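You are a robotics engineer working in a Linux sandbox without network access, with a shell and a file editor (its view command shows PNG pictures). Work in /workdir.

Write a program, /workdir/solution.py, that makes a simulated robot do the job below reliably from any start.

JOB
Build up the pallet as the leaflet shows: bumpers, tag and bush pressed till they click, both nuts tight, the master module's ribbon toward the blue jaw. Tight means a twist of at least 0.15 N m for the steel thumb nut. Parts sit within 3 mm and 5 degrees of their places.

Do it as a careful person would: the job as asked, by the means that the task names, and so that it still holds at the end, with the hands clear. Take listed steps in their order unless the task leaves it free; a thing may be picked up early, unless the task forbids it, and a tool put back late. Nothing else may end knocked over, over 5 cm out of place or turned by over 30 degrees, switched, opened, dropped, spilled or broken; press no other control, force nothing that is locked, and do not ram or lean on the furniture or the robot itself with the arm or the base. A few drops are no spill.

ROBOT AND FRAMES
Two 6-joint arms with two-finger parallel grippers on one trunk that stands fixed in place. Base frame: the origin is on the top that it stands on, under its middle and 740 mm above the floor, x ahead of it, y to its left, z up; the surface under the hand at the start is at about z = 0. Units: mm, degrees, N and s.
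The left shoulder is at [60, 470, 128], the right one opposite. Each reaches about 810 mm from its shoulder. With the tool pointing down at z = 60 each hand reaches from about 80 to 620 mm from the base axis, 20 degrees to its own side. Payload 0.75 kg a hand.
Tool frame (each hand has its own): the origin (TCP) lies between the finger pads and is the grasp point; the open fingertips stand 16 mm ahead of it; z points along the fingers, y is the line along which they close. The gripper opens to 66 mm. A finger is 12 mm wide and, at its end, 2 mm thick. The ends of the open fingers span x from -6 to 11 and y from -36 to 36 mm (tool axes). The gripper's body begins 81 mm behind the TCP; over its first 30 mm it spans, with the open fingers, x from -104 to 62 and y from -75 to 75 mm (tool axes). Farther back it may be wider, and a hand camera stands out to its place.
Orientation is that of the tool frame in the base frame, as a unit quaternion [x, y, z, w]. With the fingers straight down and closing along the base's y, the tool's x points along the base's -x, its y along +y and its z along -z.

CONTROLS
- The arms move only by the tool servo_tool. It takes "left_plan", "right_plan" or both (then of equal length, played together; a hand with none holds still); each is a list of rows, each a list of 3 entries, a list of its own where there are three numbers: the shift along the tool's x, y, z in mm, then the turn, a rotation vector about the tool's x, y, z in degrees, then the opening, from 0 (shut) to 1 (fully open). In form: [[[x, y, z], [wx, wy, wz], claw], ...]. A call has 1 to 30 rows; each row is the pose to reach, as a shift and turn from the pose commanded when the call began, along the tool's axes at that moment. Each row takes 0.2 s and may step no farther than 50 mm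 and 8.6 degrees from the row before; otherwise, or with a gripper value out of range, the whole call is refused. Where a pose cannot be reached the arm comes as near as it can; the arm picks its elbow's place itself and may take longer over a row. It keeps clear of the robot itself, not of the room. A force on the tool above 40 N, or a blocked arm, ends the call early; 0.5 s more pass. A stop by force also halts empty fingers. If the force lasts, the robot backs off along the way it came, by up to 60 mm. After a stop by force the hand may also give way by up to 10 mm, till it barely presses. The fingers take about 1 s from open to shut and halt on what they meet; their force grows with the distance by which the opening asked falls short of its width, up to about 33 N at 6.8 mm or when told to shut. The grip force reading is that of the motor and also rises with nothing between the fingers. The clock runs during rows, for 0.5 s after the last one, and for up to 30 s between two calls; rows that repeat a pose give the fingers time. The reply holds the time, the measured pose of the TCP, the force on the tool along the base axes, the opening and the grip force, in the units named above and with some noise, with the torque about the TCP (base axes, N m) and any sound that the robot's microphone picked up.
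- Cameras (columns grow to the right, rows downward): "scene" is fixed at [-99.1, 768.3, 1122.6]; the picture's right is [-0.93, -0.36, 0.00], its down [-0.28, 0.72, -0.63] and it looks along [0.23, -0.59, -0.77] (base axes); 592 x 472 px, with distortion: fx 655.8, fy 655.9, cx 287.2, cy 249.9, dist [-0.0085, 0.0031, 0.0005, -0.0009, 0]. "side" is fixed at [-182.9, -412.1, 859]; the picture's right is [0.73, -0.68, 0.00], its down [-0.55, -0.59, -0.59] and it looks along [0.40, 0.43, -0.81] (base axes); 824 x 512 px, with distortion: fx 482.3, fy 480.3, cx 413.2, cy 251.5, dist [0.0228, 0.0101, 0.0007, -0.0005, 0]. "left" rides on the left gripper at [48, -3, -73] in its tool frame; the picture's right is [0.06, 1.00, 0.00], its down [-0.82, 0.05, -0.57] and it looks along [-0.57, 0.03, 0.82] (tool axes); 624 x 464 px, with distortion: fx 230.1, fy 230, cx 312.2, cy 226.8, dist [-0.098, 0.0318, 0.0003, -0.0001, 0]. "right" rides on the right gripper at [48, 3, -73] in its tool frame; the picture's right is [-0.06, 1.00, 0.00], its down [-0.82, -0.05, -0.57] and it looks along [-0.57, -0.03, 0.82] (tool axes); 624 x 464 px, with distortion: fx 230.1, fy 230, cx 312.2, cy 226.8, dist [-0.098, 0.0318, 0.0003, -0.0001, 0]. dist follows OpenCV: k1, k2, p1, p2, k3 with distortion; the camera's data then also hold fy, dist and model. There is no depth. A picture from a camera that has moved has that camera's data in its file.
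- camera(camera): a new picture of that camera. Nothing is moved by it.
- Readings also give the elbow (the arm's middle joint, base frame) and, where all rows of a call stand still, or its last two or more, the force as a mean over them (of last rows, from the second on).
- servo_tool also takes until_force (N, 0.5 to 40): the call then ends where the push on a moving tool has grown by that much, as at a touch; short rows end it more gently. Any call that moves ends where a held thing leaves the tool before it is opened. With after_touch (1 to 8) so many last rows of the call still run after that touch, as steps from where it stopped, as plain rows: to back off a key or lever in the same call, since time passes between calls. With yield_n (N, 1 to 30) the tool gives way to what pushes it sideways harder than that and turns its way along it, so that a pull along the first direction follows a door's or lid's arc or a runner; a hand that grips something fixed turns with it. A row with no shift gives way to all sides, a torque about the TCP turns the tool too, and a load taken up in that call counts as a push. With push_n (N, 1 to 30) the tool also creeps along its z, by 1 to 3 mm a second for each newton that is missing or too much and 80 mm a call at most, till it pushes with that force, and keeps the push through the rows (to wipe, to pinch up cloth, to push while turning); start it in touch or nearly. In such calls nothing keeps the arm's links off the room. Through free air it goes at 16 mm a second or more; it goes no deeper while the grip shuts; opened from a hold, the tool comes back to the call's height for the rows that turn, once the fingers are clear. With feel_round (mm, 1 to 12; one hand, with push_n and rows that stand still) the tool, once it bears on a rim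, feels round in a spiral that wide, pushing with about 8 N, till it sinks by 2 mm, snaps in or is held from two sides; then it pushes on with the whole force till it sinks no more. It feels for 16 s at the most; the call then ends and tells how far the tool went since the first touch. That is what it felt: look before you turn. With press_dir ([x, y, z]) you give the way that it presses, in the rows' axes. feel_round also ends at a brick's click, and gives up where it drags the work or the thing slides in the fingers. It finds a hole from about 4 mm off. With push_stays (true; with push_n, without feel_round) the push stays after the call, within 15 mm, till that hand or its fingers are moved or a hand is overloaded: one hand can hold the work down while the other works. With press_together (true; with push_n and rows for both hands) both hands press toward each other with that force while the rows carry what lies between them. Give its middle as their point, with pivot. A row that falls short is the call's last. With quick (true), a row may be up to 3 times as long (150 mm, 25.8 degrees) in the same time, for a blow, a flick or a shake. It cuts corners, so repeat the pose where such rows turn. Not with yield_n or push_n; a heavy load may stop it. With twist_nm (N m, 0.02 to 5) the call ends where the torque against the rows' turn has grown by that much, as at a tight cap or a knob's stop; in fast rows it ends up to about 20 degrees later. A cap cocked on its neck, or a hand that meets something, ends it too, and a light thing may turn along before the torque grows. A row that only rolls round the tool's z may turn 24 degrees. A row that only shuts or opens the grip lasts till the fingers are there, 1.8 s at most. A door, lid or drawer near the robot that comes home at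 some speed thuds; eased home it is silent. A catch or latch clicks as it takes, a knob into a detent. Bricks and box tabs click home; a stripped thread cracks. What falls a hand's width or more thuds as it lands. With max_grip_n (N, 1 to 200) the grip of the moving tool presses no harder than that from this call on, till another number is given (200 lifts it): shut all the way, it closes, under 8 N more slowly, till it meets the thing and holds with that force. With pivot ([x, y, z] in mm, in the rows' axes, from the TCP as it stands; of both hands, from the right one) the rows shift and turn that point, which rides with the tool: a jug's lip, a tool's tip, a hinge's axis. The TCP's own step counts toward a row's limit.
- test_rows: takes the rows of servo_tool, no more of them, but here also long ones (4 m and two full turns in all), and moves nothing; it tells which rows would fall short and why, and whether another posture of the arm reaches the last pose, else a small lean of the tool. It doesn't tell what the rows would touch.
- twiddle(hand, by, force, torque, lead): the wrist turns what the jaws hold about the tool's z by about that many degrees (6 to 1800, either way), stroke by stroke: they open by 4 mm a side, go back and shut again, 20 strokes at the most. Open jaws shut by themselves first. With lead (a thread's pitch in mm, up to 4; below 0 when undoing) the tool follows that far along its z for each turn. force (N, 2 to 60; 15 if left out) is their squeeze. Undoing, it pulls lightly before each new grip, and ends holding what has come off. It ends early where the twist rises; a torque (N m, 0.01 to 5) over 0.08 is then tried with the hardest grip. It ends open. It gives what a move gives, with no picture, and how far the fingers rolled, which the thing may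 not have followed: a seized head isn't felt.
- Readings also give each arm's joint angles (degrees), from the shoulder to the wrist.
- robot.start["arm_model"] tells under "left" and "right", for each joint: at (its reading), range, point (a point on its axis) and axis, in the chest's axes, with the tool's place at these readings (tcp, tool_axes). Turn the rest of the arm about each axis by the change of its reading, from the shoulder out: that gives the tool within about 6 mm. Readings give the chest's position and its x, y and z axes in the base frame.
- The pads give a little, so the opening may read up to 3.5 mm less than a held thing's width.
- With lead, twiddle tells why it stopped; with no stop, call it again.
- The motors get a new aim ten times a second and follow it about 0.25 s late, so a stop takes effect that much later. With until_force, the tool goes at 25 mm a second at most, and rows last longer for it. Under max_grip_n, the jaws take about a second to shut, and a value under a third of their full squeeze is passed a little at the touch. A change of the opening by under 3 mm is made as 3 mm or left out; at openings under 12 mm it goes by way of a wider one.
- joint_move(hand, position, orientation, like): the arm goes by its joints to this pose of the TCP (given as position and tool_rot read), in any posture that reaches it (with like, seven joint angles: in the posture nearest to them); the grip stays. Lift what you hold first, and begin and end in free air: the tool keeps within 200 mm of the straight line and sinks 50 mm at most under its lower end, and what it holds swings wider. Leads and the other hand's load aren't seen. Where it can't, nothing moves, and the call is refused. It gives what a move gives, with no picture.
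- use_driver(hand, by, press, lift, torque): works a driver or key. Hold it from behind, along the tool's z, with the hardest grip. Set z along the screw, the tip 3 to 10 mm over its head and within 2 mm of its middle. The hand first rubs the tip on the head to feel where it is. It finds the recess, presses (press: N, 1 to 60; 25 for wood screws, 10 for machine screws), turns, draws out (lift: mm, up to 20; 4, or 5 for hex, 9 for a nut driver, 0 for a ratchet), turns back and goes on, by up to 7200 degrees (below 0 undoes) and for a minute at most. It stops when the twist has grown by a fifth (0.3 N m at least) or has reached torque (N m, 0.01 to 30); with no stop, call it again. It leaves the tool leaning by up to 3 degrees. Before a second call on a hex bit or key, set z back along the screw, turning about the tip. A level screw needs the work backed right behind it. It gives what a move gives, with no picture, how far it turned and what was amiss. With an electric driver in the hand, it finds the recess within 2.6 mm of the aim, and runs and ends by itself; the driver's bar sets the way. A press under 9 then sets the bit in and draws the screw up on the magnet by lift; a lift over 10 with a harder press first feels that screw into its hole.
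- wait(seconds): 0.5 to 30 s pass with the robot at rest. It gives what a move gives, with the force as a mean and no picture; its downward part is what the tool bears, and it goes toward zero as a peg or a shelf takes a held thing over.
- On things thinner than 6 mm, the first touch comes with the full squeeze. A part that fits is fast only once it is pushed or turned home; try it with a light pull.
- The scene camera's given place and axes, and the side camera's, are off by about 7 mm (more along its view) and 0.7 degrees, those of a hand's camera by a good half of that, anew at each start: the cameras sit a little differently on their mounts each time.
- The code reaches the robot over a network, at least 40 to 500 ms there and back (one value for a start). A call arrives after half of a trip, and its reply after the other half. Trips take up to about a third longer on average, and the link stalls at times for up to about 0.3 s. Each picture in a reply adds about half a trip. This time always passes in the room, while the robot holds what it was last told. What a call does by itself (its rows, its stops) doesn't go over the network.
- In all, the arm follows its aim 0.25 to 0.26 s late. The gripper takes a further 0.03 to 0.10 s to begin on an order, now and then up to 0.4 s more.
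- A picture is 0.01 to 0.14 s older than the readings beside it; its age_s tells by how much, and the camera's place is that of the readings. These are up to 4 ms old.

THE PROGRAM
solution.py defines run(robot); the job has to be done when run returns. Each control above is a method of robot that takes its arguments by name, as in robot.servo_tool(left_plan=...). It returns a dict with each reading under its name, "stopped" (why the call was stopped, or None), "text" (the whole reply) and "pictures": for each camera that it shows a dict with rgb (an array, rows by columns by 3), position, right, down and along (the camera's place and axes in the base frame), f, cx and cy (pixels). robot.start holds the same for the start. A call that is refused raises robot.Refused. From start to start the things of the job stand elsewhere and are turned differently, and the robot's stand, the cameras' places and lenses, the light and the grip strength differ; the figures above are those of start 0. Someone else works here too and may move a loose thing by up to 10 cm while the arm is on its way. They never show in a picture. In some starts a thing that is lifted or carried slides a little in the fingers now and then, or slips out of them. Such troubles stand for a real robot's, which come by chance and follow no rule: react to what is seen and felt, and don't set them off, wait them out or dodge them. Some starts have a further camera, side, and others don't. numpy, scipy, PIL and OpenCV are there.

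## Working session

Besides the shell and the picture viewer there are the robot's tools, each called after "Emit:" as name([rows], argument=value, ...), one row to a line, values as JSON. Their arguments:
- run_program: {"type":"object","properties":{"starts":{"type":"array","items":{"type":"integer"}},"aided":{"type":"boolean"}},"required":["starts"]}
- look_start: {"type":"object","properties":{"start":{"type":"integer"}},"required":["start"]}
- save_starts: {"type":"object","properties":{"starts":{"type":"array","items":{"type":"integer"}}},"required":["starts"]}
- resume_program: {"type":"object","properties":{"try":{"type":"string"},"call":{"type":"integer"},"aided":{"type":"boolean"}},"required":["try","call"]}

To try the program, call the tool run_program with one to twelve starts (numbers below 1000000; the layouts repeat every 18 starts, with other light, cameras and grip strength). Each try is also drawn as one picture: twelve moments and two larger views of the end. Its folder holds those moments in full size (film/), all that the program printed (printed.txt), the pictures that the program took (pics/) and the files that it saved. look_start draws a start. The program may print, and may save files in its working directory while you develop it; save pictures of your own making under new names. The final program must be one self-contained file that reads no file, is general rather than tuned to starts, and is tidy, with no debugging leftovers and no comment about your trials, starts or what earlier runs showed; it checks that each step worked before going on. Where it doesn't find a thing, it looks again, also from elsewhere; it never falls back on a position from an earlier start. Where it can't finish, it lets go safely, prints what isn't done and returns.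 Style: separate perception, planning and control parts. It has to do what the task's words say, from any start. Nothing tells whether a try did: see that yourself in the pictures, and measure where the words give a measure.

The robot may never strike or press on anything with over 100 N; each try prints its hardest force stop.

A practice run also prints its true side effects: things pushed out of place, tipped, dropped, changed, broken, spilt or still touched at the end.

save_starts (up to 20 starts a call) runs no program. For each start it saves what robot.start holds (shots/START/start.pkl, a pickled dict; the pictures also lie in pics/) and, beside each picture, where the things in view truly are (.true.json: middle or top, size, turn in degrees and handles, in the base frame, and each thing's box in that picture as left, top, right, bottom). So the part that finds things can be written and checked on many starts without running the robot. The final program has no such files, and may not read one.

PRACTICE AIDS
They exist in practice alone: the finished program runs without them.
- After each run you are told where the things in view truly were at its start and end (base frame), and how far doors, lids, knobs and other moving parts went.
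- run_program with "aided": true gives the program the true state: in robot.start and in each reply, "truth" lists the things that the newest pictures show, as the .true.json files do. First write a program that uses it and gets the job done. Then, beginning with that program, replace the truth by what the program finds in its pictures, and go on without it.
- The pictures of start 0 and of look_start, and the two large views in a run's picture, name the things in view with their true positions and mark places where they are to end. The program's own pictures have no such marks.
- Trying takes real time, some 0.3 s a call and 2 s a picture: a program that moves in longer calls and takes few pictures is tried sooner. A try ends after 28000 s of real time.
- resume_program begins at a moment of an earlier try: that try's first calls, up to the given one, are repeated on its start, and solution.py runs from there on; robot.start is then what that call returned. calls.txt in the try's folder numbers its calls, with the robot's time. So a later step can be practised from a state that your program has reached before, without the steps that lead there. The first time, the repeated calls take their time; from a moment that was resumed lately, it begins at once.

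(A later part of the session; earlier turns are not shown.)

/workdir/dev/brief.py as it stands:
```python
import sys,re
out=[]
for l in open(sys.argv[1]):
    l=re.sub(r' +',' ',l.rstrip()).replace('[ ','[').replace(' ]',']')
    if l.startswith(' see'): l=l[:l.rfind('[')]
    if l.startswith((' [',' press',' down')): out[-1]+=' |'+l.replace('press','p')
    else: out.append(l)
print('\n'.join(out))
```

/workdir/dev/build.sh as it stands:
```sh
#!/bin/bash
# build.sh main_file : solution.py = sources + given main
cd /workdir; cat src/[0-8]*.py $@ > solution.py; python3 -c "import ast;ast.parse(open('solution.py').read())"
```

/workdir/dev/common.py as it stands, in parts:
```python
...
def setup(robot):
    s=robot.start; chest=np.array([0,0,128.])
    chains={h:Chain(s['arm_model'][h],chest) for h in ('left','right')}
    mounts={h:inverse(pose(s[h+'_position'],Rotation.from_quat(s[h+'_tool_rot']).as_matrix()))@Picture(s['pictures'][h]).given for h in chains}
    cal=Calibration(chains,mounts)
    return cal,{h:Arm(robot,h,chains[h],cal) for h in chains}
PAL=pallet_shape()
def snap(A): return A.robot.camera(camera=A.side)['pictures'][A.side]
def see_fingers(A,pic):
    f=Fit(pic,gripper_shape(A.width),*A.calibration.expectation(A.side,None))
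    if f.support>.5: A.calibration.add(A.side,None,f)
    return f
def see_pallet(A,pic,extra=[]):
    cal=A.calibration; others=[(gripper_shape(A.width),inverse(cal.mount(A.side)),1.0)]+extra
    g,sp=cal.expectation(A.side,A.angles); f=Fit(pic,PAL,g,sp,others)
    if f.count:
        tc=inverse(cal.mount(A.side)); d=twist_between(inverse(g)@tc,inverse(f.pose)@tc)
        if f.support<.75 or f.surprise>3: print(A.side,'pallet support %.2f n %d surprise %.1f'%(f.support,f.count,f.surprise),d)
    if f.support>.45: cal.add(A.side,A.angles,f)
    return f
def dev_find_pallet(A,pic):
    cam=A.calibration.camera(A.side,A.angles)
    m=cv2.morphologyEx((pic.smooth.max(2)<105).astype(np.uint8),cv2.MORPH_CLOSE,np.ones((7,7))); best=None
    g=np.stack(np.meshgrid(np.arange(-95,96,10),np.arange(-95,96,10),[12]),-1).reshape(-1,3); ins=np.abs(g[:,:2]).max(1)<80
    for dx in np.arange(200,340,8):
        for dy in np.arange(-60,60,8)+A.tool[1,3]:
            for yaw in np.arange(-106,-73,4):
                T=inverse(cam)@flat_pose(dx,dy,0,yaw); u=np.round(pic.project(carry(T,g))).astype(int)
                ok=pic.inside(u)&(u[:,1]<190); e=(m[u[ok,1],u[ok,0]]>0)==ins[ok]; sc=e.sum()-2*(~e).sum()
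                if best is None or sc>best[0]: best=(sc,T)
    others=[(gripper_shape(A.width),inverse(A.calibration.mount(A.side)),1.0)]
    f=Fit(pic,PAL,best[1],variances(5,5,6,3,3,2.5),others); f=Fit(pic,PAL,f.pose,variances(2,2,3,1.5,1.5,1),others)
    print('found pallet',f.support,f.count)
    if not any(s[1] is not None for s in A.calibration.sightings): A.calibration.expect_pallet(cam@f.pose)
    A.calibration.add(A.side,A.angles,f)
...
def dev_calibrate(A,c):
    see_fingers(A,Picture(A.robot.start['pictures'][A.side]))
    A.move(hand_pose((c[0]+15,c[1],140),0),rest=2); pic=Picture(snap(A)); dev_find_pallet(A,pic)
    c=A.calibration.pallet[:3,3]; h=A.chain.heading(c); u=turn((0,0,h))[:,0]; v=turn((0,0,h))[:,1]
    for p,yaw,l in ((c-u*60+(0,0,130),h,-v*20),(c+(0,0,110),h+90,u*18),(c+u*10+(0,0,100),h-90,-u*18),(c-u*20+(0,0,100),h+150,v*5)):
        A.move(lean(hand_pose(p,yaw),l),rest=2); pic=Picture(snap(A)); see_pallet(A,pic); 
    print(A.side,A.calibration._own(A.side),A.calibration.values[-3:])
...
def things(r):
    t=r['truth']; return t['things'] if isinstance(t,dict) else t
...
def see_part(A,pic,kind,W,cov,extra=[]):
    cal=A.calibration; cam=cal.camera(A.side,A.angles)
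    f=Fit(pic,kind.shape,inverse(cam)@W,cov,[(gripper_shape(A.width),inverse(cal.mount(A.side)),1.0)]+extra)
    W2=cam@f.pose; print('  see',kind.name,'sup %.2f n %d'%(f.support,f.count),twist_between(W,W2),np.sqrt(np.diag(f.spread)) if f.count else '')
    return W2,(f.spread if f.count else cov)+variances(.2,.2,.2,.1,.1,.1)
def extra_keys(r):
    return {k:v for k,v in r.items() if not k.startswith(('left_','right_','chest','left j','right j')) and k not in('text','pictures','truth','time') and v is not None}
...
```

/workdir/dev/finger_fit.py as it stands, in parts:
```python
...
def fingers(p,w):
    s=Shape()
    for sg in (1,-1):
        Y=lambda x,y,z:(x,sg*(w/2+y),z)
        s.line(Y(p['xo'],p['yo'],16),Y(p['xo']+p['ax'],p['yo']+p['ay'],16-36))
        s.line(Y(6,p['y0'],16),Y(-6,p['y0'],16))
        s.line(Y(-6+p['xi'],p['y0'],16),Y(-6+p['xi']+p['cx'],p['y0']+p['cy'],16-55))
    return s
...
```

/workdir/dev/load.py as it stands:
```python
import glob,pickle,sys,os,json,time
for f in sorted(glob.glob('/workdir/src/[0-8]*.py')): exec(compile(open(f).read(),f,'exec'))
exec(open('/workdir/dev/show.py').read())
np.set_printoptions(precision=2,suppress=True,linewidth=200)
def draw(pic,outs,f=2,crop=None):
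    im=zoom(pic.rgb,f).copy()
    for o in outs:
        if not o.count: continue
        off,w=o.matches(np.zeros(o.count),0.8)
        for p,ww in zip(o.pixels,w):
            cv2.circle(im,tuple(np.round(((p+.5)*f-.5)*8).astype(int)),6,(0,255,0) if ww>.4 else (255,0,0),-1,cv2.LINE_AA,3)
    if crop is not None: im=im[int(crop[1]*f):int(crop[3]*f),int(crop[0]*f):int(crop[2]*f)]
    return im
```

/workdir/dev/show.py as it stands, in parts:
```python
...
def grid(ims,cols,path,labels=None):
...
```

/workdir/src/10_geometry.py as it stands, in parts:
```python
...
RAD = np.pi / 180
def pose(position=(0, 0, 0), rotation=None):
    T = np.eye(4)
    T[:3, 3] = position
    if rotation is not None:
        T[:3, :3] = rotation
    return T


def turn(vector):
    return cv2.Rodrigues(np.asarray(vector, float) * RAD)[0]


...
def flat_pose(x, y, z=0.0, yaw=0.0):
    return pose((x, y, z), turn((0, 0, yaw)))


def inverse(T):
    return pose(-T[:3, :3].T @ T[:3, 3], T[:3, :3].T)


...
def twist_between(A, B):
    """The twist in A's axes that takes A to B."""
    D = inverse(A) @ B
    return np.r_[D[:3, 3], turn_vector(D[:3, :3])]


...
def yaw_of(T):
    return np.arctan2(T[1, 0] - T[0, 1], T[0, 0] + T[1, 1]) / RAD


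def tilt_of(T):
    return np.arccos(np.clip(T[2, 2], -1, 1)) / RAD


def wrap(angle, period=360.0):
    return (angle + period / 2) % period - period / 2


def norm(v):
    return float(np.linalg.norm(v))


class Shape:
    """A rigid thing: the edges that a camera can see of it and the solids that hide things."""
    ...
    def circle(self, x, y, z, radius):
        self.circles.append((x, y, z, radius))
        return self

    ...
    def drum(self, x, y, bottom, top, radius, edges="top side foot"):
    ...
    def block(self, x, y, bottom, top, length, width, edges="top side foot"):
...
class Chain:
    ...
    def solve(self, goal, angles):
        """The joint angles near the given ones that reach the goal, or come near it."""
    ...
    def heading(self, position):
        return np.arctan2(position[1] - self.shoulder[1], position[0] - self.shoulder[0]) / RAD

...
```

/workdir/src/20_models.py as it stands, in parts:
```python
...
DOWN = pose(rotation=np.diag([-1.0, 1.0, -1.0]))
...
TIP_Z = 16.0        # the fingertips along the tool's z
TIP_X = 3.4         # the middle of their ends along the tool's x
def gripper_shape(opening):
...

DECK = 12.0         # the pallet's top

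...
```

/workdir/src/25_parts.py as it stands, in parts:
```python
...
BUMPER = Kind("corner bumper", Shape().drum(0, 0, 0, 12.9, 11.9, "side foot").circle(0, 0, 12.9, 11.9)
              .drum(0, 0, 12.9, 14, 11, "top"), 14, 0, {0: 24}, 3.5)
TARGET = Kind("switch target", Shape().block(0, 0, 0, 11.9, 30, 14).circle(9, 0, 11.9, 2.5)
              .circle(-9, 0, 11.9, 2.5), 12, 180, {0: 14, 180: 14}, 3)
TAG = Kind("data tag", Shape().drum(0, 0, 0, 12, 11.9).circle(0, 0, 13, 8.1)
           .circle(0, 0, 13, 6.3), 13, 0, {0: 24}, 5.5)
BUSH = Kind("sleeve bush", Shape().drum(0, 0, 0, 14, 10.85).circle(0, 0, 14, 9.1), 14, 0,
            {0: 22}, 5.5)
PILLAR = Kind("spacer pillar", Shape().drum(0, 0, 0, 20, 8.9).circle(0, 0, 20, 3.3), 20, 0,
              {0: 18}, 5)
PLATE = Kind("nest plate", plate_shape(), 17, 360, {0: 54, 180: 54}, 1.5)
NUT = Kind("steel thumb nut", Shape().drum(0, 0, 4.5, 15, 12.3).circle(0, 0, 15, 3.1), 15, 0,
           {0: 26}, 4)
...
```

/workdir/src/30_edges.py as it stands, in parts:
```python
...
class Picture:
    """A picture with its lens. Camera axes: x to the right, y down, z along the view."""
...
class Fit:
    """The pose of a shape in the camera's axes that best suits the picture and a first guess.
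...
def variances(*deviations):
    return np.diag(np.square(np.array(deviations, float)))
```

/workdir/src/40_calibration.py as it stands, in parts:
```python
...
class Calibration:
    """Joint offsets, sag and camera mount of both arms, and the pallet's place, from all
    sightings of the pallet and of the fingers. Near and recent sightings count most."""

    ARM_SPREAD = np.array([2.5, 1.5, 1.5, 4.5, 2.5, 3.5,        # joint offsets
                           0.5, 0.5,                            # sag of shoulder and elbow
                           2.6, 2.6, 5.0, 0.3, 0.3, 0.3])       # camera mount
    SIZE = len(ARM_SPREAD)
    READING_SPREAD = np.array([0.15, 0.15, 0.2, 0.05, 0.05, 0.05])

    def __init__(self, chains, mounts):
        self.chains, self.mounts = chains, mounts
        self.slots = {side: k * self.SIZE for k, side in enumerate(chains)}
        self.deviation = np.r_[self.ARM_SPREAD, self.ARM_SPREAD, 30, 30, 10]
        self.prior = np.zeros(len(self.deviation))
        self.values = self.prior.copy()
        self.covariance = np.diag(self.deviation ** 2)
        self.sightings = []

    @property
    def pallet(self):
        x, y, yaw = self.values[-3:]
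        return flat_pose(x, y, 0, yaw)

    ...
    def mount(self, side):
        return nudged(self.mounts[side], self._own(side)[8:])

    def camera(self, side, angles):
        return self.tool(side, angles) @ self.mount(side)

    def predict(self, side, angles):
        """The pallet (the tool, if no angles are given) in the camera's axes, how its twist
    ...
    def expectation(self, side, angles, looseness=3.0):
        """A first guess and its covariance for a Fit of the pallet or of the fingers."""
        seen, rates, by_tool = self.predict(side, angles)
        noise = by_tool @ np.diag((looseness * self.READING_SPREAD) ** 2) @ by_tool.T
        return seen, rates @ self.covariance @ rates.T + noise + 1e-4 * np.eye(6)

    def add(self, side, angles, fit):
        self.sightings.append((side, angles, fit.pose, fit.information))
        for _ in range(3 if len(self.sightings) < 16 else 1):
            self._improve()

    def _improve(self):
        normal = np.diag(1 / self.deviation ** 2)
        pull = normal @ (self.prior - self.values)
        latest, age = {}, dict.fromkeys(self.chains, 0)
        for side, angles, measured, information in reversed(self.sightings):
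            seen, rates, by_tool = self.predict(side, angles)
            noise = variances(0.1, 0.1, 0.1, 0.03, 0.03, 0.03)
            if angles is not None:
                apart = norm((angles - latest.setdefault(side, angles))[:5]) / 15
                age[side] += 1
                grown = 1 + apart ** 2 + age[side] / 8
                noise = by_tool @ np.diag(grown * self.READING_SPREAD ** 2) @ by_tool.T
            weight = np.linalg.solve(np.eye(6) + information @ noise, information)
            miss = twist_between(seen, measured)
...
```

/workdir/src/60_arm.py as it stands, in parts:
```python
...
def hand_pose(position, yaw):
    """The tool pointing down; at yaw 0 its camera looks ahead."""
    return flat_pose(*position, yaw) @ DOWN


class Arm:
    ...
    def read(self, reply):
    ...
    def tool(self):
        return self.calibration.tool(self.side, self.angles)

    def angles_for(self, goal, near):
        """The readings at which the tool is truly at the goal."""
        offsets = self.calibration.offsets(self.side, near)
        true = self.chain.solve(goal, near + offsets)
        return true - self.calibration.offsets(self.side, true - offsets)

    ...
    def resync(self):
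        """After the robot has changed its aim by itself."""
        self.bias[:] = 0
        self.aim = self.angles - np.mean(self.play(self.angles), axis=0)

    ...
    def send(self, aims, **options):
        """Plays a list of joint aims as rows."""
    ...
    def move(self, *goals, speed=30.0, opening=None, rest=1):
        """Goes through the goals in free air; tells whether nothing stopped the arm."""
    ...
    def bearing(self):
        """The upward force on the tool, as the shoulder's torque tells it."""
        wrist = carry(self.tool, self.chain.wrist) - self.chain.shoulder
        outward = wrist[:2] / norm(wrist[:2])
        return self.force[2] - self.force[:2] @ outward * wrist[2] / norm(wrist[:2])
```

```bash
cd /workdir; python3 - <<'E'
import json,glob,pickle,numpy as np
pal=pickle.load(open('dev/palposes.pkl','rb'))
print(type(pal), str(pal)[:600])
for s in range(18):
    fs=sorted(glob.glob(f'shots/{s}/pics/*.true.json'))
    T={}
    for f in fs:
        d=json.load(open(f)); th=d['things'] if isinstance(d,dict) else d
        for t in th:
            T[(t['name'],tuple(round(x) for x in t['centre'][:2]))]=t
    L=np.array([k[1] for k in T if k[1][1]>0]); R=np.array([k[1] for k in T if k[1][1]<0])
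    pl=[t for t in T.values() if t['name']=='nest plate'][0]; md=[t for t in T.values() if t['name']=='master module'][0]
    st=pickle.load(open(f'shots/{s}/start.pkl','rb'))
    print(s,len(L),L.min(0),L.max(0),len(R),R.min(0),R.max(0),'plate',pl['centre'][:2],pl['yaw'],'mod',md['centre'][:2],md['yaw'],np.round(st['left_position']),np.round(st['right_position']),list(st['pictures']))
E
ls dev/*.png pics 2>/dev/null | head -30
```

```text
<class 'list'> [(0, {'name': 'pallet', 'side': 'left', 'p': array([262.9,  -5.6, 154.9]), 'R': array([[-9.9999200e-01,  1.1999844e-05,  3.9999480e-03],
       [-1.1999844e-05,  9.9998200e-01, -5.9999220e-03],
       [-3.9999480e-03, -5.9999220e-03, -9.9997400e-01]]), 'q': array([66.9, 33.7,  0. , 54.4, -0.1, 91.6, 66.9]), 'cp': array([263.,  -6., 150.]), 'cR': array([[-1.,  0.,  0.],
       [ 0.,  1.,  0.],
       [ 0.,  0., -1.]]), 'w': 66.0}, array([[-9.99633368e-01, -2.70218348e-02,  1.71734517e-03,
         1.68840791e+01],
       [-1.90963979e-02,  7.48566028e-01,  6.62785206e-01,
        -9.06163452e+0
0 7 [208 241] [352 376] 9 [ 152 -365] [ 310 -183] plate [352.0, 331.0] -70.0 mod [310.0, -313.0] 107.0 [348.  65. 211.] [ 308. -284.  282.] ['scene', 'right', 'left', 'side']
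1 7 [220 284] [350 416] 9 [ 164 -288] [ 316 -113] plate [350.0, 342.0] -92.0 mod [316.0, -247.0] 103.0 [334. 118. 212.] [ 325. -141.  257.] ['scene', 'right', 'left', 'side']
2 7 [105 159] [250 294] 9 [ 189 -377] [ 333 -205] plate [250.0, 253.0] -68.0 mod [333.0, -349.0] 96.0 [290.  -6. 210.] [ 282. -348.  319.] ['scene', 'right', 'left', 'side']
3 7 [244 354] [379 494] 9 [ 179 -266] [323 -94] plate [379.0, 400.0] -102.0 mod [323.0, -238.0] 97.0 [426. 285. 212.] [344. -86. 246.] ['scene', 'right', 'left', 'side']
4 7 [122 114] [258 255] 9 [ 198 -492] [ 344 -320] plate [258.0, 159.0] -102.0 mod [344.0, -460.0] 98.0 [290.  -7. 210.] [ 305. -421.  336.] ['scene', 'right', 'left', 'side']
5 7 [197 255] [327 387] 9 [ 218 -386] [ 381 -196] plate [327.0, 312.0] -92.0 mod [381.0, -322.0] 113.0 [290.  16. 211.] [ 420. -341.  243.] ['scene', 'right', 'left', 'side']
6 7 [202 329] [331 459] 9 [ 204 -303] [ 368 -112] plate [331.0, 390.0] -90.0 mod [368.0, -237.0] 115.0 [330. 131. 212.] [ 332. -123.  212.] ['scene', 'right', 'left', 'side']
7 7 [246 254] [374 384] 9 [ 170 -308] [ 309 -143] plate [374.0, 314.0] -90.0 mod [303.0, -298.0] 87.0 [346.  79. 212.] [ 301. -187.  254.] ['scene', 'right', 'left', 'side']
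8 7 [201 344] [330 475] 9 [ 153 -301] [ 316 -111] plate [330.0, 403.0] -91.0 mod [316.0, -237.0] 113.0 [376. 184. 212.] [ 337. -108.  242.] ['scene', 'right', 'left', 'side']
9 7 [195 211] [333 355] 9 [ 216 -384] [ 351 -217] plate [333.0, 246.0] -110.0 mod [351.0, -366.0] 92.0 [351.  51. 210.] [ 306. -286.  318.] ['scene', 'right', 'left', 'side']
10 7 [199 294] [332 431] 9 [ 174 -302] [ 333 -140] plate [332.0, 346.0] -97.0 mod [306.0, -302.0] 79.0 [327. 137. 213.] [ 363. -208.  212.] ['scene', 'right', 'left', 'side']
11 7 [253 338] [385 473] 9 [ 210 -270] [368 -88] plate [385.0, 393.0] -95.0 mod [368.0, -219.0] 107.0 [309. 173. 268.] [345. -80. 211.] ['scene', 'right', 'left', 'side']
12 7 [179 240] [312 369] 9 [ 178 -381] [ 364 -215] plate [312.0, 305.0] -85.0 mod [301.0, -381.0] 62.0 [290.   7. 210.] [ 328. -261.  295.] ['scene', 'right', 'left', 'side']
13 7 [177 214] [317 345] 9 [  89 -311] [ 221 -146] plate [317.0, 291.0] -77.0 mod [221.0, -297.0] 90.0 [350.  57. 211.] [ 295. -197.  277.] ['scene', 'right', 'left', 'side']
14 7 [197 337] [330 474] 9 [ 115 -288] [ 305 -123] plate [330.0, 389.0] -97.0 mod [235.0, -288.0] 59.0 [300. 189. 270.] [281. -71. 256.] ['scene', 'right', 'left', 'side']
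15 7 [136 111] [281 246] 9 [ 201 -485] [ 361 -301] plate [281.0, 203.0] -69.0 mod [361.0, -431.0] 109.0 [290.  -0. 210.] [ 367. -466.  261.] ['scene', 'right', 'left', 'side']
16 7 [106 172] [244 317] 9 [ 216 -367] [ 352 -202] plate [244.0, 200.0] -115.0 mod [349.0, -355.0] 88.0 [290.  -8. 210.] [ 381. -382.  298.] ['scene', 'right', 'left', 'side']
17 7 [210 305] [346 451] 9 [ 106 -334] [ 267 -148] plate [346.0, 328.0] -118.0 mod [267.0, -276.0] 110.0 [336. 114. 212.] [ 395. -269.  212.] ['scene', 'right', 'left', 'side']
pics:
```

View /workdir/runs/012_start0/film.png

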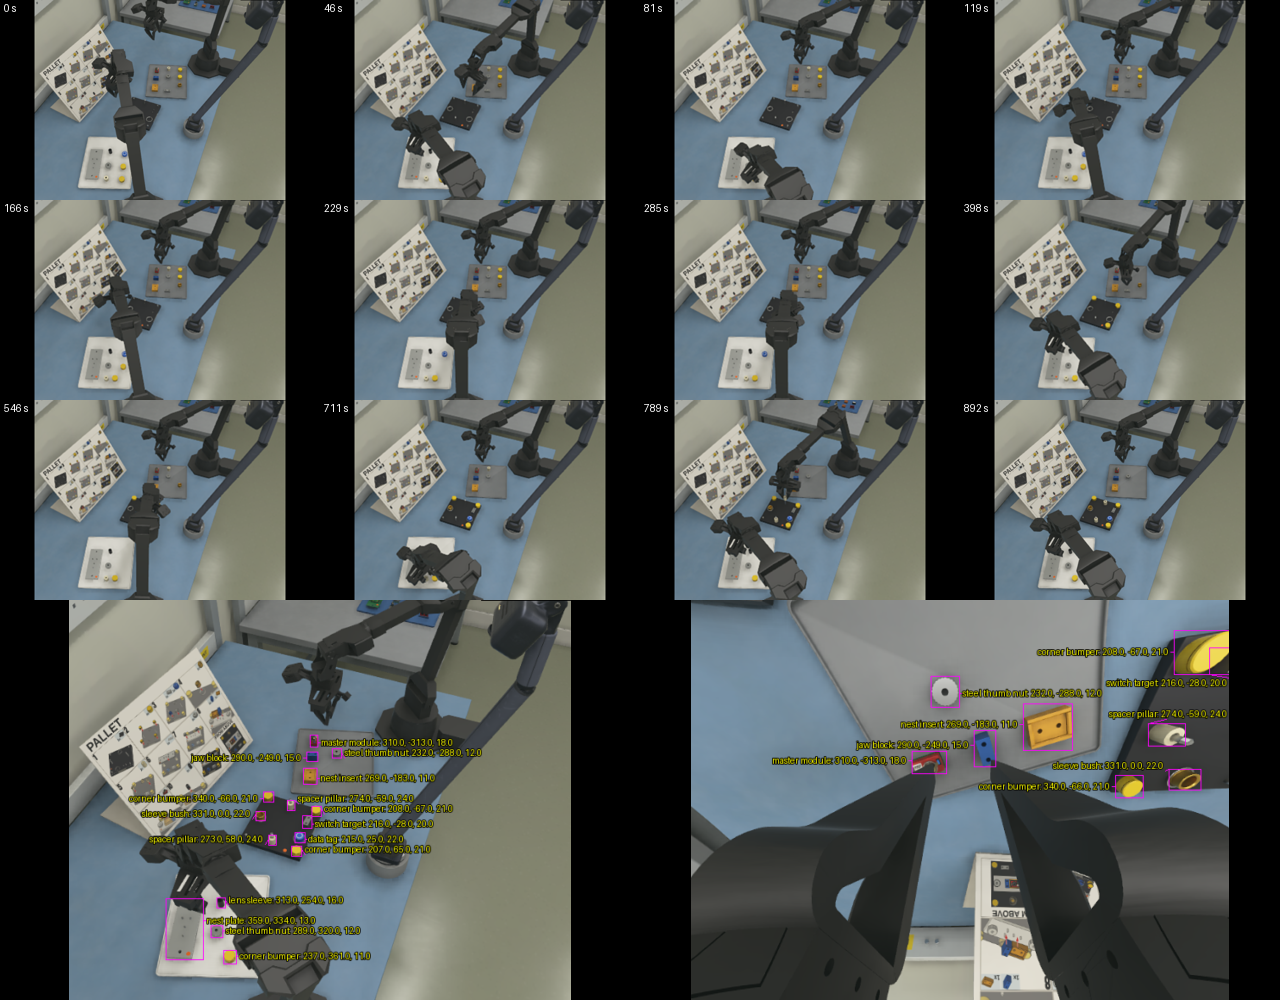

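```bash
cd /workdir; python3 dev/brief.py runs/012_start0/printed.txt | grep -n "p \[0.12 -0.47" | cut -c380-1200; python3 - <<'E'
import pickle
L=pickle.load(open('runs/012_start0/log.pkl','rb'))
print(len(L)); 
import collections
print(collections.Counter((e['call'],e['tag']) for e in L if e['call']=='camera'))
e=[e for e in L if e['call']=='camera'][5]
print({k:(v if k not in('pictures','truth','text') else '..') for k,v in e['reply'].items()})
print(e['reply']['text'][:600])
E
tail -5 runs/012_start0/calls.txt; head -5 runs/012_start0/calls.txt; du -sh runs/*
```

```text
 | p [-0.26 -0.74 -3.07 0.] 13.5 [-1.3 -5.6 13.5] | p [-0.32 -0.72 -3.18 0.] 15.6 [-2.8 -6.6 15.2] | p [-0.31 -0.84 -3.26 0.] 16.8 [0. -0.8 17.7] | p [-0.42 -0.83 -3.35 0.] 18.6 [-2. -3.1 18.9] | p [-0.21 -1.21 -5.4 0.] 18.2 [-0.6 -3.5 18.6] | p [-0.44 -1.26 -7.67 0.] 18.4 [1.9 -0.1 19.7] | p [-0.19 -1.48 -9.56 0.] 21.5 [-1.4 -4.8 21.7] | p [-0.15 -1.58 -9.67 0.] 23.2 [1. 0. 24.4]
730
Counter({('camera', ''): 10, ('camera', 'place5'): 10, ('camera', 'place1'): 9, ('camera', 'place0'): 7, ('camera', 'place6'): 7, ('camera', 'place7'): 4, ('camera', 'place3'): 3, ('camera', 'pick0'): 2, ('camera', 'pick1'): 2, ('camera', 'pick2'): 2, ('camera', 'place2'): 2, ('camera', 'pick3'): 2, ('camera', 'pick4'): 2, ('camera', 'place4'): 2, ('camera', 'pick5'): 2, ('camera', 'pick6'): 2, ('camera', 'pick7'): 2, ('camera', 'pick8'): 2, ('camera', 'place8'): 2, ('camera', 'pick9'): 2, ('camera', 'place9'): 2, ('camera', 'press0'): 1, ('camera', 'press1'): 1, ('camera', 'press2'): 1, ('camera', 'press3'): 1, ('camera', 'press4'): 1, ('camera', 'press5'): 1, ('camera', 'press6'): 1, ('camera', 'press7'): 1, ('camera', 'press8'): 1, ('camera', 'press9'): 1})
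{'stopped': None, 'text': '..', 'taken': '', 'truth': '..', 'pictures': '..'}
taken
726 883.7 s servo_tool
727 885.1 s servo_tool
728 885.2 s camera
729 887.0 s servo_tool
730 891.5 s servo_tool
1 3.1 s servo_tool
2 6.5 s servo_tool
3 6.7 s camera
4 10.8 s servo_tool
5 10.9 s camera
1.7M	runs/002_start3
9.4M	runs/003_start0
41M	runs/004_start0
5.2M	runs/005_start0
5.2M	runs/005_start1
68M	runs/006_start0
66M	runs/006_start1
31M	runs/007_start0
28M	runs/008_start0
5.2M	runs/009_start0
4.9M	runs/010_start0
5.5M	runs/010_start5
6.0M	runs/011_start0
6.7M	runs/011_start5
111M	runs/012_start0
```

```bash
cd /workdir; python3 - <<'E'
import re
s=open('src/20_models.py').read()
a=s.index('DECK = 12.0')
s=s[:a]+'''DECK = 14.0         # the pallet's top


def pallet_shape():
    shape = Shape().block(0, 0, 2, DECK - 0.8, 159.6, 159.6)
    for i in (1, -1):
        for j in (1, -1):
            shape.drum(66 * i, 66 * j, DECK, 22, 4, "").circle(66 * i, 66 * j, 23, 2.9)
        shape.drum(58 * i, 0, DECK, 43, 3, "").drum(58 * i, 0, 43, 48.5, 3, "side")
        shape.circle(58 * i, 0, 49.3, 2.7)
    for x in (17, 35):
        shape.drum(x, -58, DECK, 21.5, 2, "").circle(x, -58, 23, 1.15)
    shape.drum(-26, -58, DECK, 17.9, 15.3, "top").drum(0, 58, DECK, 17.9, 14.35, "top")
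    return shape.circle(-70, -38, DECK + 0.1, 4.5)
'''
open('src/20_models.py','w').write(s)
s=open('src/40_calibration.py').read()
s=s.replace('''    """Joint offsets, sag and camera mount of both arms, and the pallet's place, from all
    sightings of the pallet and of the fingers. Near and recent sightings count most."""
''','''    """Joint offsets, sag and camera mount of both arms, and the pallet's place, from
    sightings of the pallet and of the fingers."""
''')
s=s.replace('''        self.deviation = np.r_[self.ARM_SPREAD, self.ARM_SPREAD, 30, 30, 10]
        self.prior = np.zeros(len(self.deviation))
        self.values = self.prior.copy()
        self.covariance = np.diag(self.deviation ** 2)
        self.sightings = []
''','''        self.covariance = variances(*self.ARM_SPREAD, *self.ARM_SPREAD, 30, 30, 10)
        self.values = np.zeros(len(self.covariance))
        self.loosen(0)

    def loosen(self, slide, side=None):
        """Sums up the sightings so far, and allows that the pallet may since have slid by
        some millimetres and that the given arm's offsets may have drifted."""
        drift = np.zeros(len(self.values))
        drift[-3:] = slide, slide, 0.6 * slide
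        if side:
            drift[self.slots[side]:self.slots[side] + 6] = self.DRIFT
        self.covariance = self.covariance + variances(*drift)
        self.prior, self.trust = self.values.copy(), np.linalg.inv(self.covariance)
        self.sightings = []
''')
s=s.replace('''    READING_SPREAD =''','''    DRIFT = np.array([0.03, 0.04, 0.06, 0.1, 0.1, 0.1])
    READING_SPREAD =''')
a=s.index('    def add(self')
s=s[:a]+'''    def add(self, side, angles, fit):
        self.sightings.append((side, angles, fit.pose, fit.information))
        for _ in range(3):
            self._improve()

    def _improve(self):
        normal, pull = self.trust.copy(), self.trust @ (self.prior - self.values)
        for age, (side, angles, measured, information) in enumerate(reversed(self.sightings)):
            seen, rates, by_tool = self.predict(side, angles)
            noise = variances(0.1, 0.1, 0.1, 0.03, 0.03, 0.03)
            if angles is not None:
                noise = by_tool @ np.diag((1 + age) * self.READING_SPREAD ** 2) @ by_tool.T
            weight = np.linalg.solve(np.eye(6) + information @ noise, information)
            normal += rates.T @ weight @ rates
            pull += rates.T @ weight @ twist_between(seen, measured)
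        self.covariance = np.linalg.inv(normal)
        self.values += self.covariance @ pull
'''
open('src/40_calibration.py','w').write(s)
E
cat > dev/replay12.py <<'E'
exec(open('/workdir/dev/load.py').read())
exec(open('/workdir/dev/common.py').read())
L=pickle.load(open('/workdir/runs/012_start0/log.pkl','rb'))
class R: start=pickle.load(open('/workdir/shots/0/start.pkl','rb'))
cal,arms=setup(R)
for A in arms.values(): see_fingers(A,Picture(R.start['pictures'][A.side]))
SE={0:None,1:(BUMPER,(-66,-66)),2:(BUMPER,(66,66)),3:(BUMPER,(66,-66)),4:(TARGET,(26,-58)),5:(TAG,(-26,-58)),6:(BUSH,(0,58)),7:(PILLAR,(-58,0)),8:(PILLAR,(58,0)),9:(PLATE,(0,0))}
first=set(); last=None; ims=[]; H=None
for i,e in enumerate(L):
    r=e['reply']
    if e['call']!='camera':
        for A in arms.values(): A.read(r)
        continue
    side=e['args']['camera']; A=arms[side]; pic=Picture(r['pictures'][side]); tag=e['tag']
    if tag.startswith('pick'): continue
    if side not in first: first.add(side); dev_find_pallet(A,pic); continue
    extra=[]
    if tag:
        n=int(tag[5:]); cal.loosen(1.0 if tag!=last else .5,side if tag!=last else None); last=tag
        if SE[n] and tag.startswith('place'):
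            K=SE[n][0]; H=pose((TIP_X,0,K.hold+TIP_Z))@DOWN
            f=Fit(pic,K.shape,inverse(cal.mount(side))@H,variances(1.5,1.5,1.5,3,3,1 if K.period else .1),[(gripper_shape(A.width),inverse(cal.mount(A.side)),1.0)])
            extra=[(K.shape,f.pose,1.5)]
        if SE[n] and tag.startswith('press'): PAL.add(SE[n][0].shape,pose((*SE[n][1],14)))
    before=cal.values[-3:].copy()
    g,sp=cal.expectation(A.side,A.angles); f=Fit(pic,PAL,g,sp,[(gripper_shape(A.width),inverse(cal.mount(A.side)),1.0)]+extra)
    if f.support>.45: cal.add(A.side,A.angles,f)
    print(i,side,tag,'sup %.2f n %d sur %.1f'%(f.support,f.count,f.surprise),cal.values[-3:],twist_between(cal.predict(side,A.angles)[0],f.pose))
    if tag in('place5','place6','place7') : ims.append(draw(pic,[f.outline],1.5,(60,0,570,280)))
grid([ims[k] for k in (1,8,11,18)],2,'/tmp/a.png')
E
python3 dev/replay12.py
```

```text
found pallet 0.9397579594802812 319
4 left  sup 0.79 n 443 sur 1.1 [287.6    5.41 -89.6 ] [-0.09 -0.07  0.08 -0.03  0.04  0.01]
6 left  sup 0.90 n 359 sur 1.6 [287.51   5.67 -89.61] [ 0.09 -0.18  0.02 -0.02 -0.01 -0.06]
9 left  sup 0.87 n 367 sur 2.3 [287.27   5.55 -89.64] [ 0.04 -0.14 -0.17  0.04 -0.05  0.05]
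12 left  sup 0.95 n 315 sur 0.7 [287.35   5.6  -89.68] [-0.01 -0.02 -0.06 -0.05 -0.02 -0.02]
found pallet 0.9485264378125619 376
17 right  sup 0.89 n 431 sur 1.4 [274.72  -0.48 -91.1 ] [ 0.13  0.15  0.07  0.   -0.03 -0.01]
19 right  sup 0.86 n 364 sur 1.5 [274.43  -0.79 -91.06] [-0.06 -0.05 -0.01  0.05  0.04 -0.01]
22 right  sup 0.88 n 340 sur 0.6 [274.45  -0.87 -91.02] [-0.05 -0.08 -0.   -0.02  0.    0.01]
25 right  sup 0.93 n 379 sur 0.8 [274.2   -0.83 -91.07] [-0.06 -0.13  0.07  0.01 -0.    0.01]
36 left place0 sup 0.90 n 270 sur 1.2 [274.63  -0.99 -91.1 ] [-0.01 -0.01 -0.03 -0.03  0.03  0.  ]
39 left place0 sup 0.86 n 247 sur 0.7 [274.46  -0.97 -91.14] [ 0.02  0.01  0.02  0.04 -0.04 -0.  ]
49 left place0 sup 0.87 n 258 sur 0.5 [274.44  -1.2  -91.07] [ 0.01 -0.01  0.07 -0.03  0.02  0.01]
62 left place0 sup 0.91 n 261 sur 1.1 [274.72  -0.75 -91.21] [-0.05 -0.03 -0.16 -0.08  0.04 -0.  ]
73 left place0 sup 0.92 n 258 sur 0.8 [274.93  -0.81 -91.22] [ 0.02 -0.02 -0.   -0.07  0.    0.  ]
84 left place0 sup 0.92 n 256 sur 0.7 [275.09  -0.59 -91.28] [-0.03 -0.03 -0.09 -0.06  0.02 -0.  ]
99 left place0 sup 0.89 n 263 sur 1.2 [275.07  -0.18 -91.32] [-0.04  0.05 -0.41  0.06  0.06 -0.  ]
129 left press0 sup 0.90 n 270 sur 0.6 [275.27  -0.63 -91.4 ] [ 0.02 -0.01  0.02 -0.02 -0.01  0.  ]
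140 left place1 sup 0.91 n 268 sur 1.7 [274.62  -1.06 -91.55] [ 0.02 -0.05 -0.02 -0.08 -0.03  0.01]
143 left place1 sup 0.90 n 267 sur 1.0 [274.38  -1.1  -91.54] [ 0.03 -0.04 -0.   -0.06 -0.07  0.01]
152 left place1 sup 0.91 n 255 sur 0.8 [274.57  -1.01 -91.55] [-0.01 -0.    0.08 -0.08 -0.02  0.01]
159 left place1 sup 0.90 n 256 sur 1.0 [274.88  -0.99 -91.54] [-0.01 -0.   -0.04 -0.11 -0.03  0.02]
173 left place1 sup 0.89 n 278 sur 0.5 [274.81  -1.02 -91.55] [ 0.03 -0.01  0.16 -0.01 -0.05  0.  ]
180 left place1 sup 0.91 n 259 sur 0.5 [274.55  -1.01 -91.6 ] [ 0.01 -0.04 -0.11 -0.03 -0.02  0.  ]
193 left place1 sup 0.90 n 270 sur 0.5 [274.79  -0.91 -91.55] [-0.01  0.03 -0.13  0.02 -0.01  0.01]
202 left place1 sup 0.91 n 260 sur 0.7 [274.69  -1.08 -91.56] [ 0.03 -0.03  0.04 -0.07 -0.05  0.01]
210 left place1 sup 0.91 n 269 sur 0.4 [274.53  -1.21 -91.59] [ 0.03 -0.01 -0.02  0.02 -0.02 -0.  ]
230 left press1 sup 0.80 n 391 sur 0.6 [274.64  -1.06 -91.72] [-0.02  0.01  0.04  0.01  0.03 -0.01]
242 right place2 sup 0.89 n 217 sur 1.0 [275.34  -0.19 -91.45] [-0.02  0.01 -0.03  0.    0.01 -0.  ]
245 right place2 sup 0.89 n 235 sur 0.8 [275.23   0.02 -91.42] [ 0.02  0.03 -0.07  0.07 -0.02  0.01]
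261 right press2 sup 0.80 n 343 sur 1.1 [275.05  -0.05 -91.76] [ 0.03  0.    0.02 -0.   -0.08 -0.01]
272 right place3 sup 0.91 n 216 sur 1.0 [275.06  -0.57 -91.67] [ 0.01 -0.02 -0.1  -0.05  0.03 -0.01]
275 right place3 sup 0.89 n 211 sur 1.0 [275.32  -0.92 -91.71] [-0.01  0.03  0.14 -0.02  0.08 -0.02]
283 right place3 sup 0.91 n 214 sur 0.5 [275.11  -1.03 -91.62] [ 0.   -0.04 -0.   -0.03  0.02 -0.  ]
302 right press3 sup 0.82 n 335 sur 0.6 [275.02  -1.09 -91.61] [ 0.01 -0.01 -0.05 -0.   -0.01  0.  ]
313 right place4 sup 0.81 n 509 sur 0.9 [274.46  -1.02 -91.56] [ 0.01  0.    0.07  0.02 -0.    0.  ]
316 right place4 sup 0.81 n 515 sur 1.0 [274.42  -1.05 -91.56] [-0.05  0.05  0.09  0.06  0.05  0.  ]
368 right press4 sup 0.76 n 677 sur 2.0 [273.36  -2.65 -90.93] [ 0.02 -0.    0.02  0.02  0.02  0.  ]
380 left place5 sup 0.71 n 456 sur 1.1 [273.83  -3.1  -91.17] [-0.    0.02  0.1   0.02  0.04 -0.01]
383 left place5 sup 0.67 n 468 sur 1.1 [273.97  -3.21 -91.11] [-0.03  0.04  0.06  0.04  0.08 -0.01]
393 left place5 sup 0.70 n 459 sur 0.7 [274.    -3.17 -91.12] [-0.02  0.01  0.24  0.01  0.05 -0.01]
404 left place5 sup 0.70 n 459 sur 0.5 [273.91  -3.43 -91.14] [ 0.04 -0.01  0.09 -0.   -0.03 -0.  ]
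415 left place5 sup 0.71 n 448 sur 0.5 [273.85  -3.49 -91.1 ] [-0.01 -0.01  0.13 -0.01  0.03 -0.  ]
421 left place5 sup 0.70 n 453 sur 1.1 [274.13  -3.44 -91.08] [-0.05  0.03  0.13  0.02  0.12 -0.01]
430 left place5 sup 0.71 n 463 sur 0.7 [273.79  -3.58 -91.08] [ 0.01 -0.05 -0.18 -0.03 -0.01  0.  ]
441 left place5 sup 0.71 n 457 sur 0.5 [273.95  -3.54 -91.1 ] [ 0.01  0.01  0.2  -0.01 -0.03  0.  ]
453 left place5 sup 0.71 n 461 sur 0.5 [273.91  -3.53 -91.13] [ 0.02 -0.02  0.04 -0.02 -0.06  0.01]
467 left place5 sup 0.69 n 467 sur 1.3 [273.56  -2.95 -91.34] [-0.06 -0.04 -0.03 -0.02  0.01 -0.  ]
479 left press5 sup 0.64 n 661 sur 0.5 [273.96  -3.02 -91.26] [-0.01 -0.01  0.01 -0.03  0.    0.  ]
491 right place6 sup 0.84 n 334 sur 1.6 [273.58  -1.61 -91.14] [-0.    0.    0.04  0.02 -0.05 -0.01]
494 right place6 sup 0.80 n 262 sur 0.6 [273.85  -1.67 -91.22] [ 0.   -0.01  0.08 -0.03 -0.   -0.  ]
507 right place6 sup 0.80 n 327 sur 1.3 [273.94  -1.01 -91.02] [-0.02  0.03 -0.04  0.03 -0.06 -0.01]
520 right place6 sup 0.81 n 332 sur 0.9 [274.03  -0.9  -91.  ] [ 0.05  0.05 -0.1   0.04 -0.09 -0.01]
532 right place6 sup 0.79 n 258 sur 0.6 [273.77  -1.16 -90.99] [ 0.01  0.   -0.04  0.03  0.03  0.  ]
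540 right place6 sup 0.81 n 328 sur 0.5 [273.87  -0.91 -91.02] [-0.02  0.03 -0.1   0.02 -0.02 -0.01]
548 right place6 sup 0.81 n 322 sur 0.4 [274.03  -0.84 -90.95] [ 0.01  0.01  0.11 -0.   -0.03 -0.  ]
574 right press6 sup 0.79 n 425 sur 0.5 [273.82  -0.64 -90.89] [ 0.01  0.    0.02  0.01 -0.02 -0.  ]
585 left place7 sup 0.69 n 591 sur 1.3 [274.58  -1.21 -90.83] [ 0.    0.02 -0.13  0.01  0.    0.  ]
588 left place7 sup 0.67 n 615 sur 1.1 [274.2   -0.98 -90.85] [ 0.07 -0.05  0.15 -0.01 -0.08 -0.  ]
604 left place7 sup 0.68 n 591 sur 0.6 [274.38  -0.75 -90.79] [ 0.    0.    0.04 -0.02 -0.02  0.  ]
612 left place7 sup 0.68 n 590 sur 0.9 [274.19  -0.98 -90.86] [ 0.1  -0.01  0.07  0.02 -0.09 -0.01]
627 left press7 sup 0.65 n 676 sur 1.8 [273.63  -0.11 -90.82] [ 0.05  0.01  0.02  0.03 -0.1  -0.  ]
638 right place8 sup 0.71 n 592 sur 1.3 [274.61  -0.66 -90.76] [-0.   -0.02  0.01 -0.06  0.01 -0.01]
641 right place8 sup 0.71 n 605 sur 0.7 [274.86  -0.83 -90.82] [ 0.03  0.    0.07 -0.03 -0.02 -0.01]
657 right press8 sup 0.69 n 704 sur 1.1 [274.17  -0.83 -90.85] [0.   0.02 0.01 0.05 0.   0.  ]
668 left place9 sup 0.74 n 443 sur 0.7 [274.38  -0.45 -90.72] [-0.02 -0.    0.04 -0.02  0.02 -0.  ]
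671 left place9 sup 0.58 n 508 sur 1.3 [273.75  -0.66 -90.67] [ 0.02  0.01  0.09  0.1  -0.    0.01]
727 left press9 sup 0.48 n 998 sur 0.7 [273.56  -0.4  -90.69] [ 0.01  0.01 -0.08  0.02 -0.01  0.  ]
```

```bash
cd /workdir; sed -i 's/\[12\]/[14]/; s/np.arange(-95,96,10),\[12\]/np.arange(-95,96,10),[14]/' dev/common.py; cat > dev/exp13.py <<'E'
SEATS=[(BUMPER,(-66,-66,14),23,'left',1),(TAG,(-26,-58,14),17.9,'left',1),(PILLAR,(-58,0,14),49.3,'left',0),
 (TARGET,(26,-58,14),23,'right',0),(BUSH,(0,58,14),17.9,'right',1),(PILLAR,(58,0,14),49.3,'right',0)]
def main(robot):
    global PAL
    cal,arms=setup(robot); truth=list(things(robot.start)); rng=np.random.default_rng(0)
    ctr={h:np.mean([t['centre'] for t in truth if (t['centre'][1]>0)==(h=='left')],0) for h in arms}
    home=lambda A:A.move(pose((0,0,max(0,130-A.tool[2,3])))@A.tool,hand_pose((ctr[A.side][0]+30,ctr[A.side][1],150),0))
    home(arms['left'])
    todo=SEATS[:3] if abs(robot.start['left_position'][1]-64.7)<3 else SEATS[3:]
    for A in arms.values(): dev_calibrate(A,np.array([265,(ctr['left'][1]+ctr['right'][1])/2-20,0.])); home(A)
    for n,(K,seat,entry,side,finish) in enumerate(todo):
        A=arms[side]; print('=====',K.name,seat)
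        t=[t for t in truth if t['name']==K.name and (t['centre'][1]>0)==(side=='left')][0]; truth.remove(t)
        S=lambda:cal.pallet@pose(seat)
        toward=np.arctan2(*(S()[:2,3]-cal.pallet[:2,3])[::-1])/RAD; hd=A.chain.heading(S()[:3,3])
        for again in range(3):
            W=flat_pose(*t['centre'][:2],4,t['yaw']); hp=A.chain.heading(W[:3,3])
            if K.period==0:
                yaw=hd+np.clip(wrap(toward-hd),-150,150); W=flat_pose(*W[:3,3],wrap(hp*.5)); g=0
            else:
                opts=[(abs(wrap(t['yaw']+g-hp))>160 or abs(wrap(yaw_of(S())+g+f-hd))>160,abs(wrap(yaw_of(S())+g+f-toward))*(norm(seat[:2])>30)+.3*abs(wrap(t['yaw']+g-hp))+.3*abs(wrap(yaw_of(S())+g+f-hd)),g,f) for g in K.grips for f in ((0,180) if K.period==180 else (0,))]
                _,_,g,f=min(opts); yaw=yaw_of(S())+g+f
            width=K.grips[g]; robot.tag=f'pick{n}'
            cov=variances(4,4,2,.7,.7,1.5 if K.period else .1)
            grasp=lambda W: flat_pose(*W[:3,3],yaw_of(W)+g)@pose((0 if K is NUT else TIP_X,0,K.hold+TIP_Z))@DOWN
            A.move(pose((0,0,100))@grasp(W),pose((0,0,60))@grasp(W),opening=min(66,width+18))
            W,cov=see_part(A,Picture(snap(A)),K,W,cov)
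            A.move(pose((0,0,K.height-K.hold+8))@grasp(W)); W,cov=see_part(A,Picture(snap(A)),K,W,cov)
            t2=min([u for u in things(robot.log[-1]['reply']) if u['name']==K.name],key=lambda u:norm(np.array(u['centre'])-t['centre']))
            if norm(np.array(t2['centre'])-t['centre'])<2: break
            t=t2; print('moved',t)
        A.move(grasp(W),speed=10)
        A.opening=0; A.send([A.aim]); print('closed',A.width,A.grip_force,twist_between(grasp(W),A.tool))
        H=inverse(A.tool)@W; H[1,3]=0
        A.move(pose((0,0,110))@A.tool); robot.tag=f'place{n}'
        def goal(h,off=(0,0)):
            if K.period: return cal.pallet@flat_pose(seat[0]+off[0],seat[1]+off[1],h,f)@inverse(H)
            T=hand_pose((0,0,0),yaw); up=(T@H)[:3,2]; T=pose(rotation=turn(np.cross(up,(0,0,1))/RAD))@T
            return pose((cal.pallet@pose((seat[0]+off[0],seat[1]+off[1],h)))[:3,3]-(T@H)[:3,3])@T
        def look(hcov=variances(1,1,1,3,3,1 if K.period else .1)):
            nonlocal H
            cal.loosen(1.0); pic=Picture(snap(A))
            ft=Fit(pic,K.shape,inverse(cal.mount(side))@H,hcov,[(gripper_shape(A.width),inverse(cal.mount(A.side)),1.0)]); H=cal.mount(side)@ft.pose
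            fp=see_pallet(A,pic,[(K.shape,ft.pose,1.5)]); return 'look %.2f %.2f tilt %.1f H %s pal %s rel %s'%(ft.support,fp.support,tilt_of(H@DOWN),H[:3,3],cal.values[-3:],rel())
        def rel():
            P=inverse(cal.pallet@pose(seat))@A.tool@H; return np.r_[P[:2,3],P[2,3]+seat[2]-entry,wrap(yaw_of(P),180) if K.period else 0]
        def still(n,**k):
            t0=A.reply['time']; r=A.read(robot.servo_tool(**{side+'_plan':[[[0,0,0],[0,0,0],0]]*n},**k)); return '%.1fs'%(r['time']-t0),extra_keys(r)
        cal.loosen(1,side)
        A.move(goal(100),goal(entry+50)); print(look())
        if n==0:
            for k,(rows,p) in enumerate(((1,3),(1,3),(2,3),(1,6))):
                if rel()[2]<20: break
                print(' creep',rel(),still(rows,push_n=p),rel(),'%.1f'%A.bearing())
            A.resync()
        for k,r in enumerate([0,0,0,2,2,3,3] if n==0 else [0,0,2,3]):
            a=rng.uniform(0,6.3); off=r*np.array([np.cos(a),np.sin(a)])
            A.move(goal(entry+14,off)); A.move(goal(entry+4,off),speed=5)
            print(' try',off,look(variances(.5,.5,.5,1,1,.3)),'%.1f'%A.bearing())
            if r==0: print('   creep',still(3,push_n=3),rel(),'%.1f'%A.bearing())
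            if rel()[2]>-2.5: print('   feel',still(3,push_n=5,feel_round=4),rel(),'%.1f'%A.bearing())
            print('   ',look(variances(1,1,1,7,7,1)))
            A.resync(); A.move(pose((0,0,14-rel()[2]))@A.tool)
        A.move(goal(entry+14)); print(look()); A.move(goal(entry+4),speed=5)
        print('   last feel',still(3,push_n=14 if finish else 5,feel_round=4),rel(),'%.1f'%A.bearing()); A.resync()
        print('   ',look(variances(1,1,1,7,7,1)))
        A.opening=min(66,width+10); A.send([A.aim]); A.move(pose((0,0,40))@A.tool)
        def after():
            cal.loosen(1); pic=Picture(snap(A)); see_pallet(A,pic,[(K.shape,inverse(cal.camera(side,A.angles))@S(),1.5)])
            W,_=see_part(A,pic,K,S(),variances(1,1,1.5,1,1,1))
            print([(t['centre'],t['foot_top_z'],t['tilt']) for t in things(robot.log[-1]['reply']) if t['name']==K.name and norm(np.array(t['centre'][:2])-S()[:2,3])<30])
        after()
        if finish and K is not BUMPER:
            A.opening=16 if K is BUSH else 0; A.send([A.aim]); H=pose((TIP_X,0,TIP_Z+K.height))@DOWN; entry=seat[2]
            A.move(goal(seat[2]+12)); A.move(goal(seat[2]+5),speed=5); print('top',rel(),A.width)
            for i in range(14):
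                A.move(pose((0,0,0))@A.tool) if False else None
                q=A.angles_for(pose((0,0,-3))@A.tool,A.angles); A.send([A.aim+q-A.angles])
                print('  press',rel(),'%.1f'%A.bearing(),A.width,A.reply.get('heard') or '')
                if A.reply.get('heard') or A.bearing()>32 or A.reply['stopped']: break
            A.move(pose((0,0,30))@A.tool); A.opening=40; A.send([A.aim]); after()
        PAL=Shape().add(PAL,np.eye(4)); PAL.add(K.shape,pose(seat))
        A.move(pose((0,0,130-A.tool[2,3]))@A.tool)
E
sed -i "s/if f.support<.75 or f.surprise>3/if f.support<.55 or f.surprise>3/" dev/common.py
dev/build.sh dev/common.py dev/exp13.py
```

```text
(no output)
```

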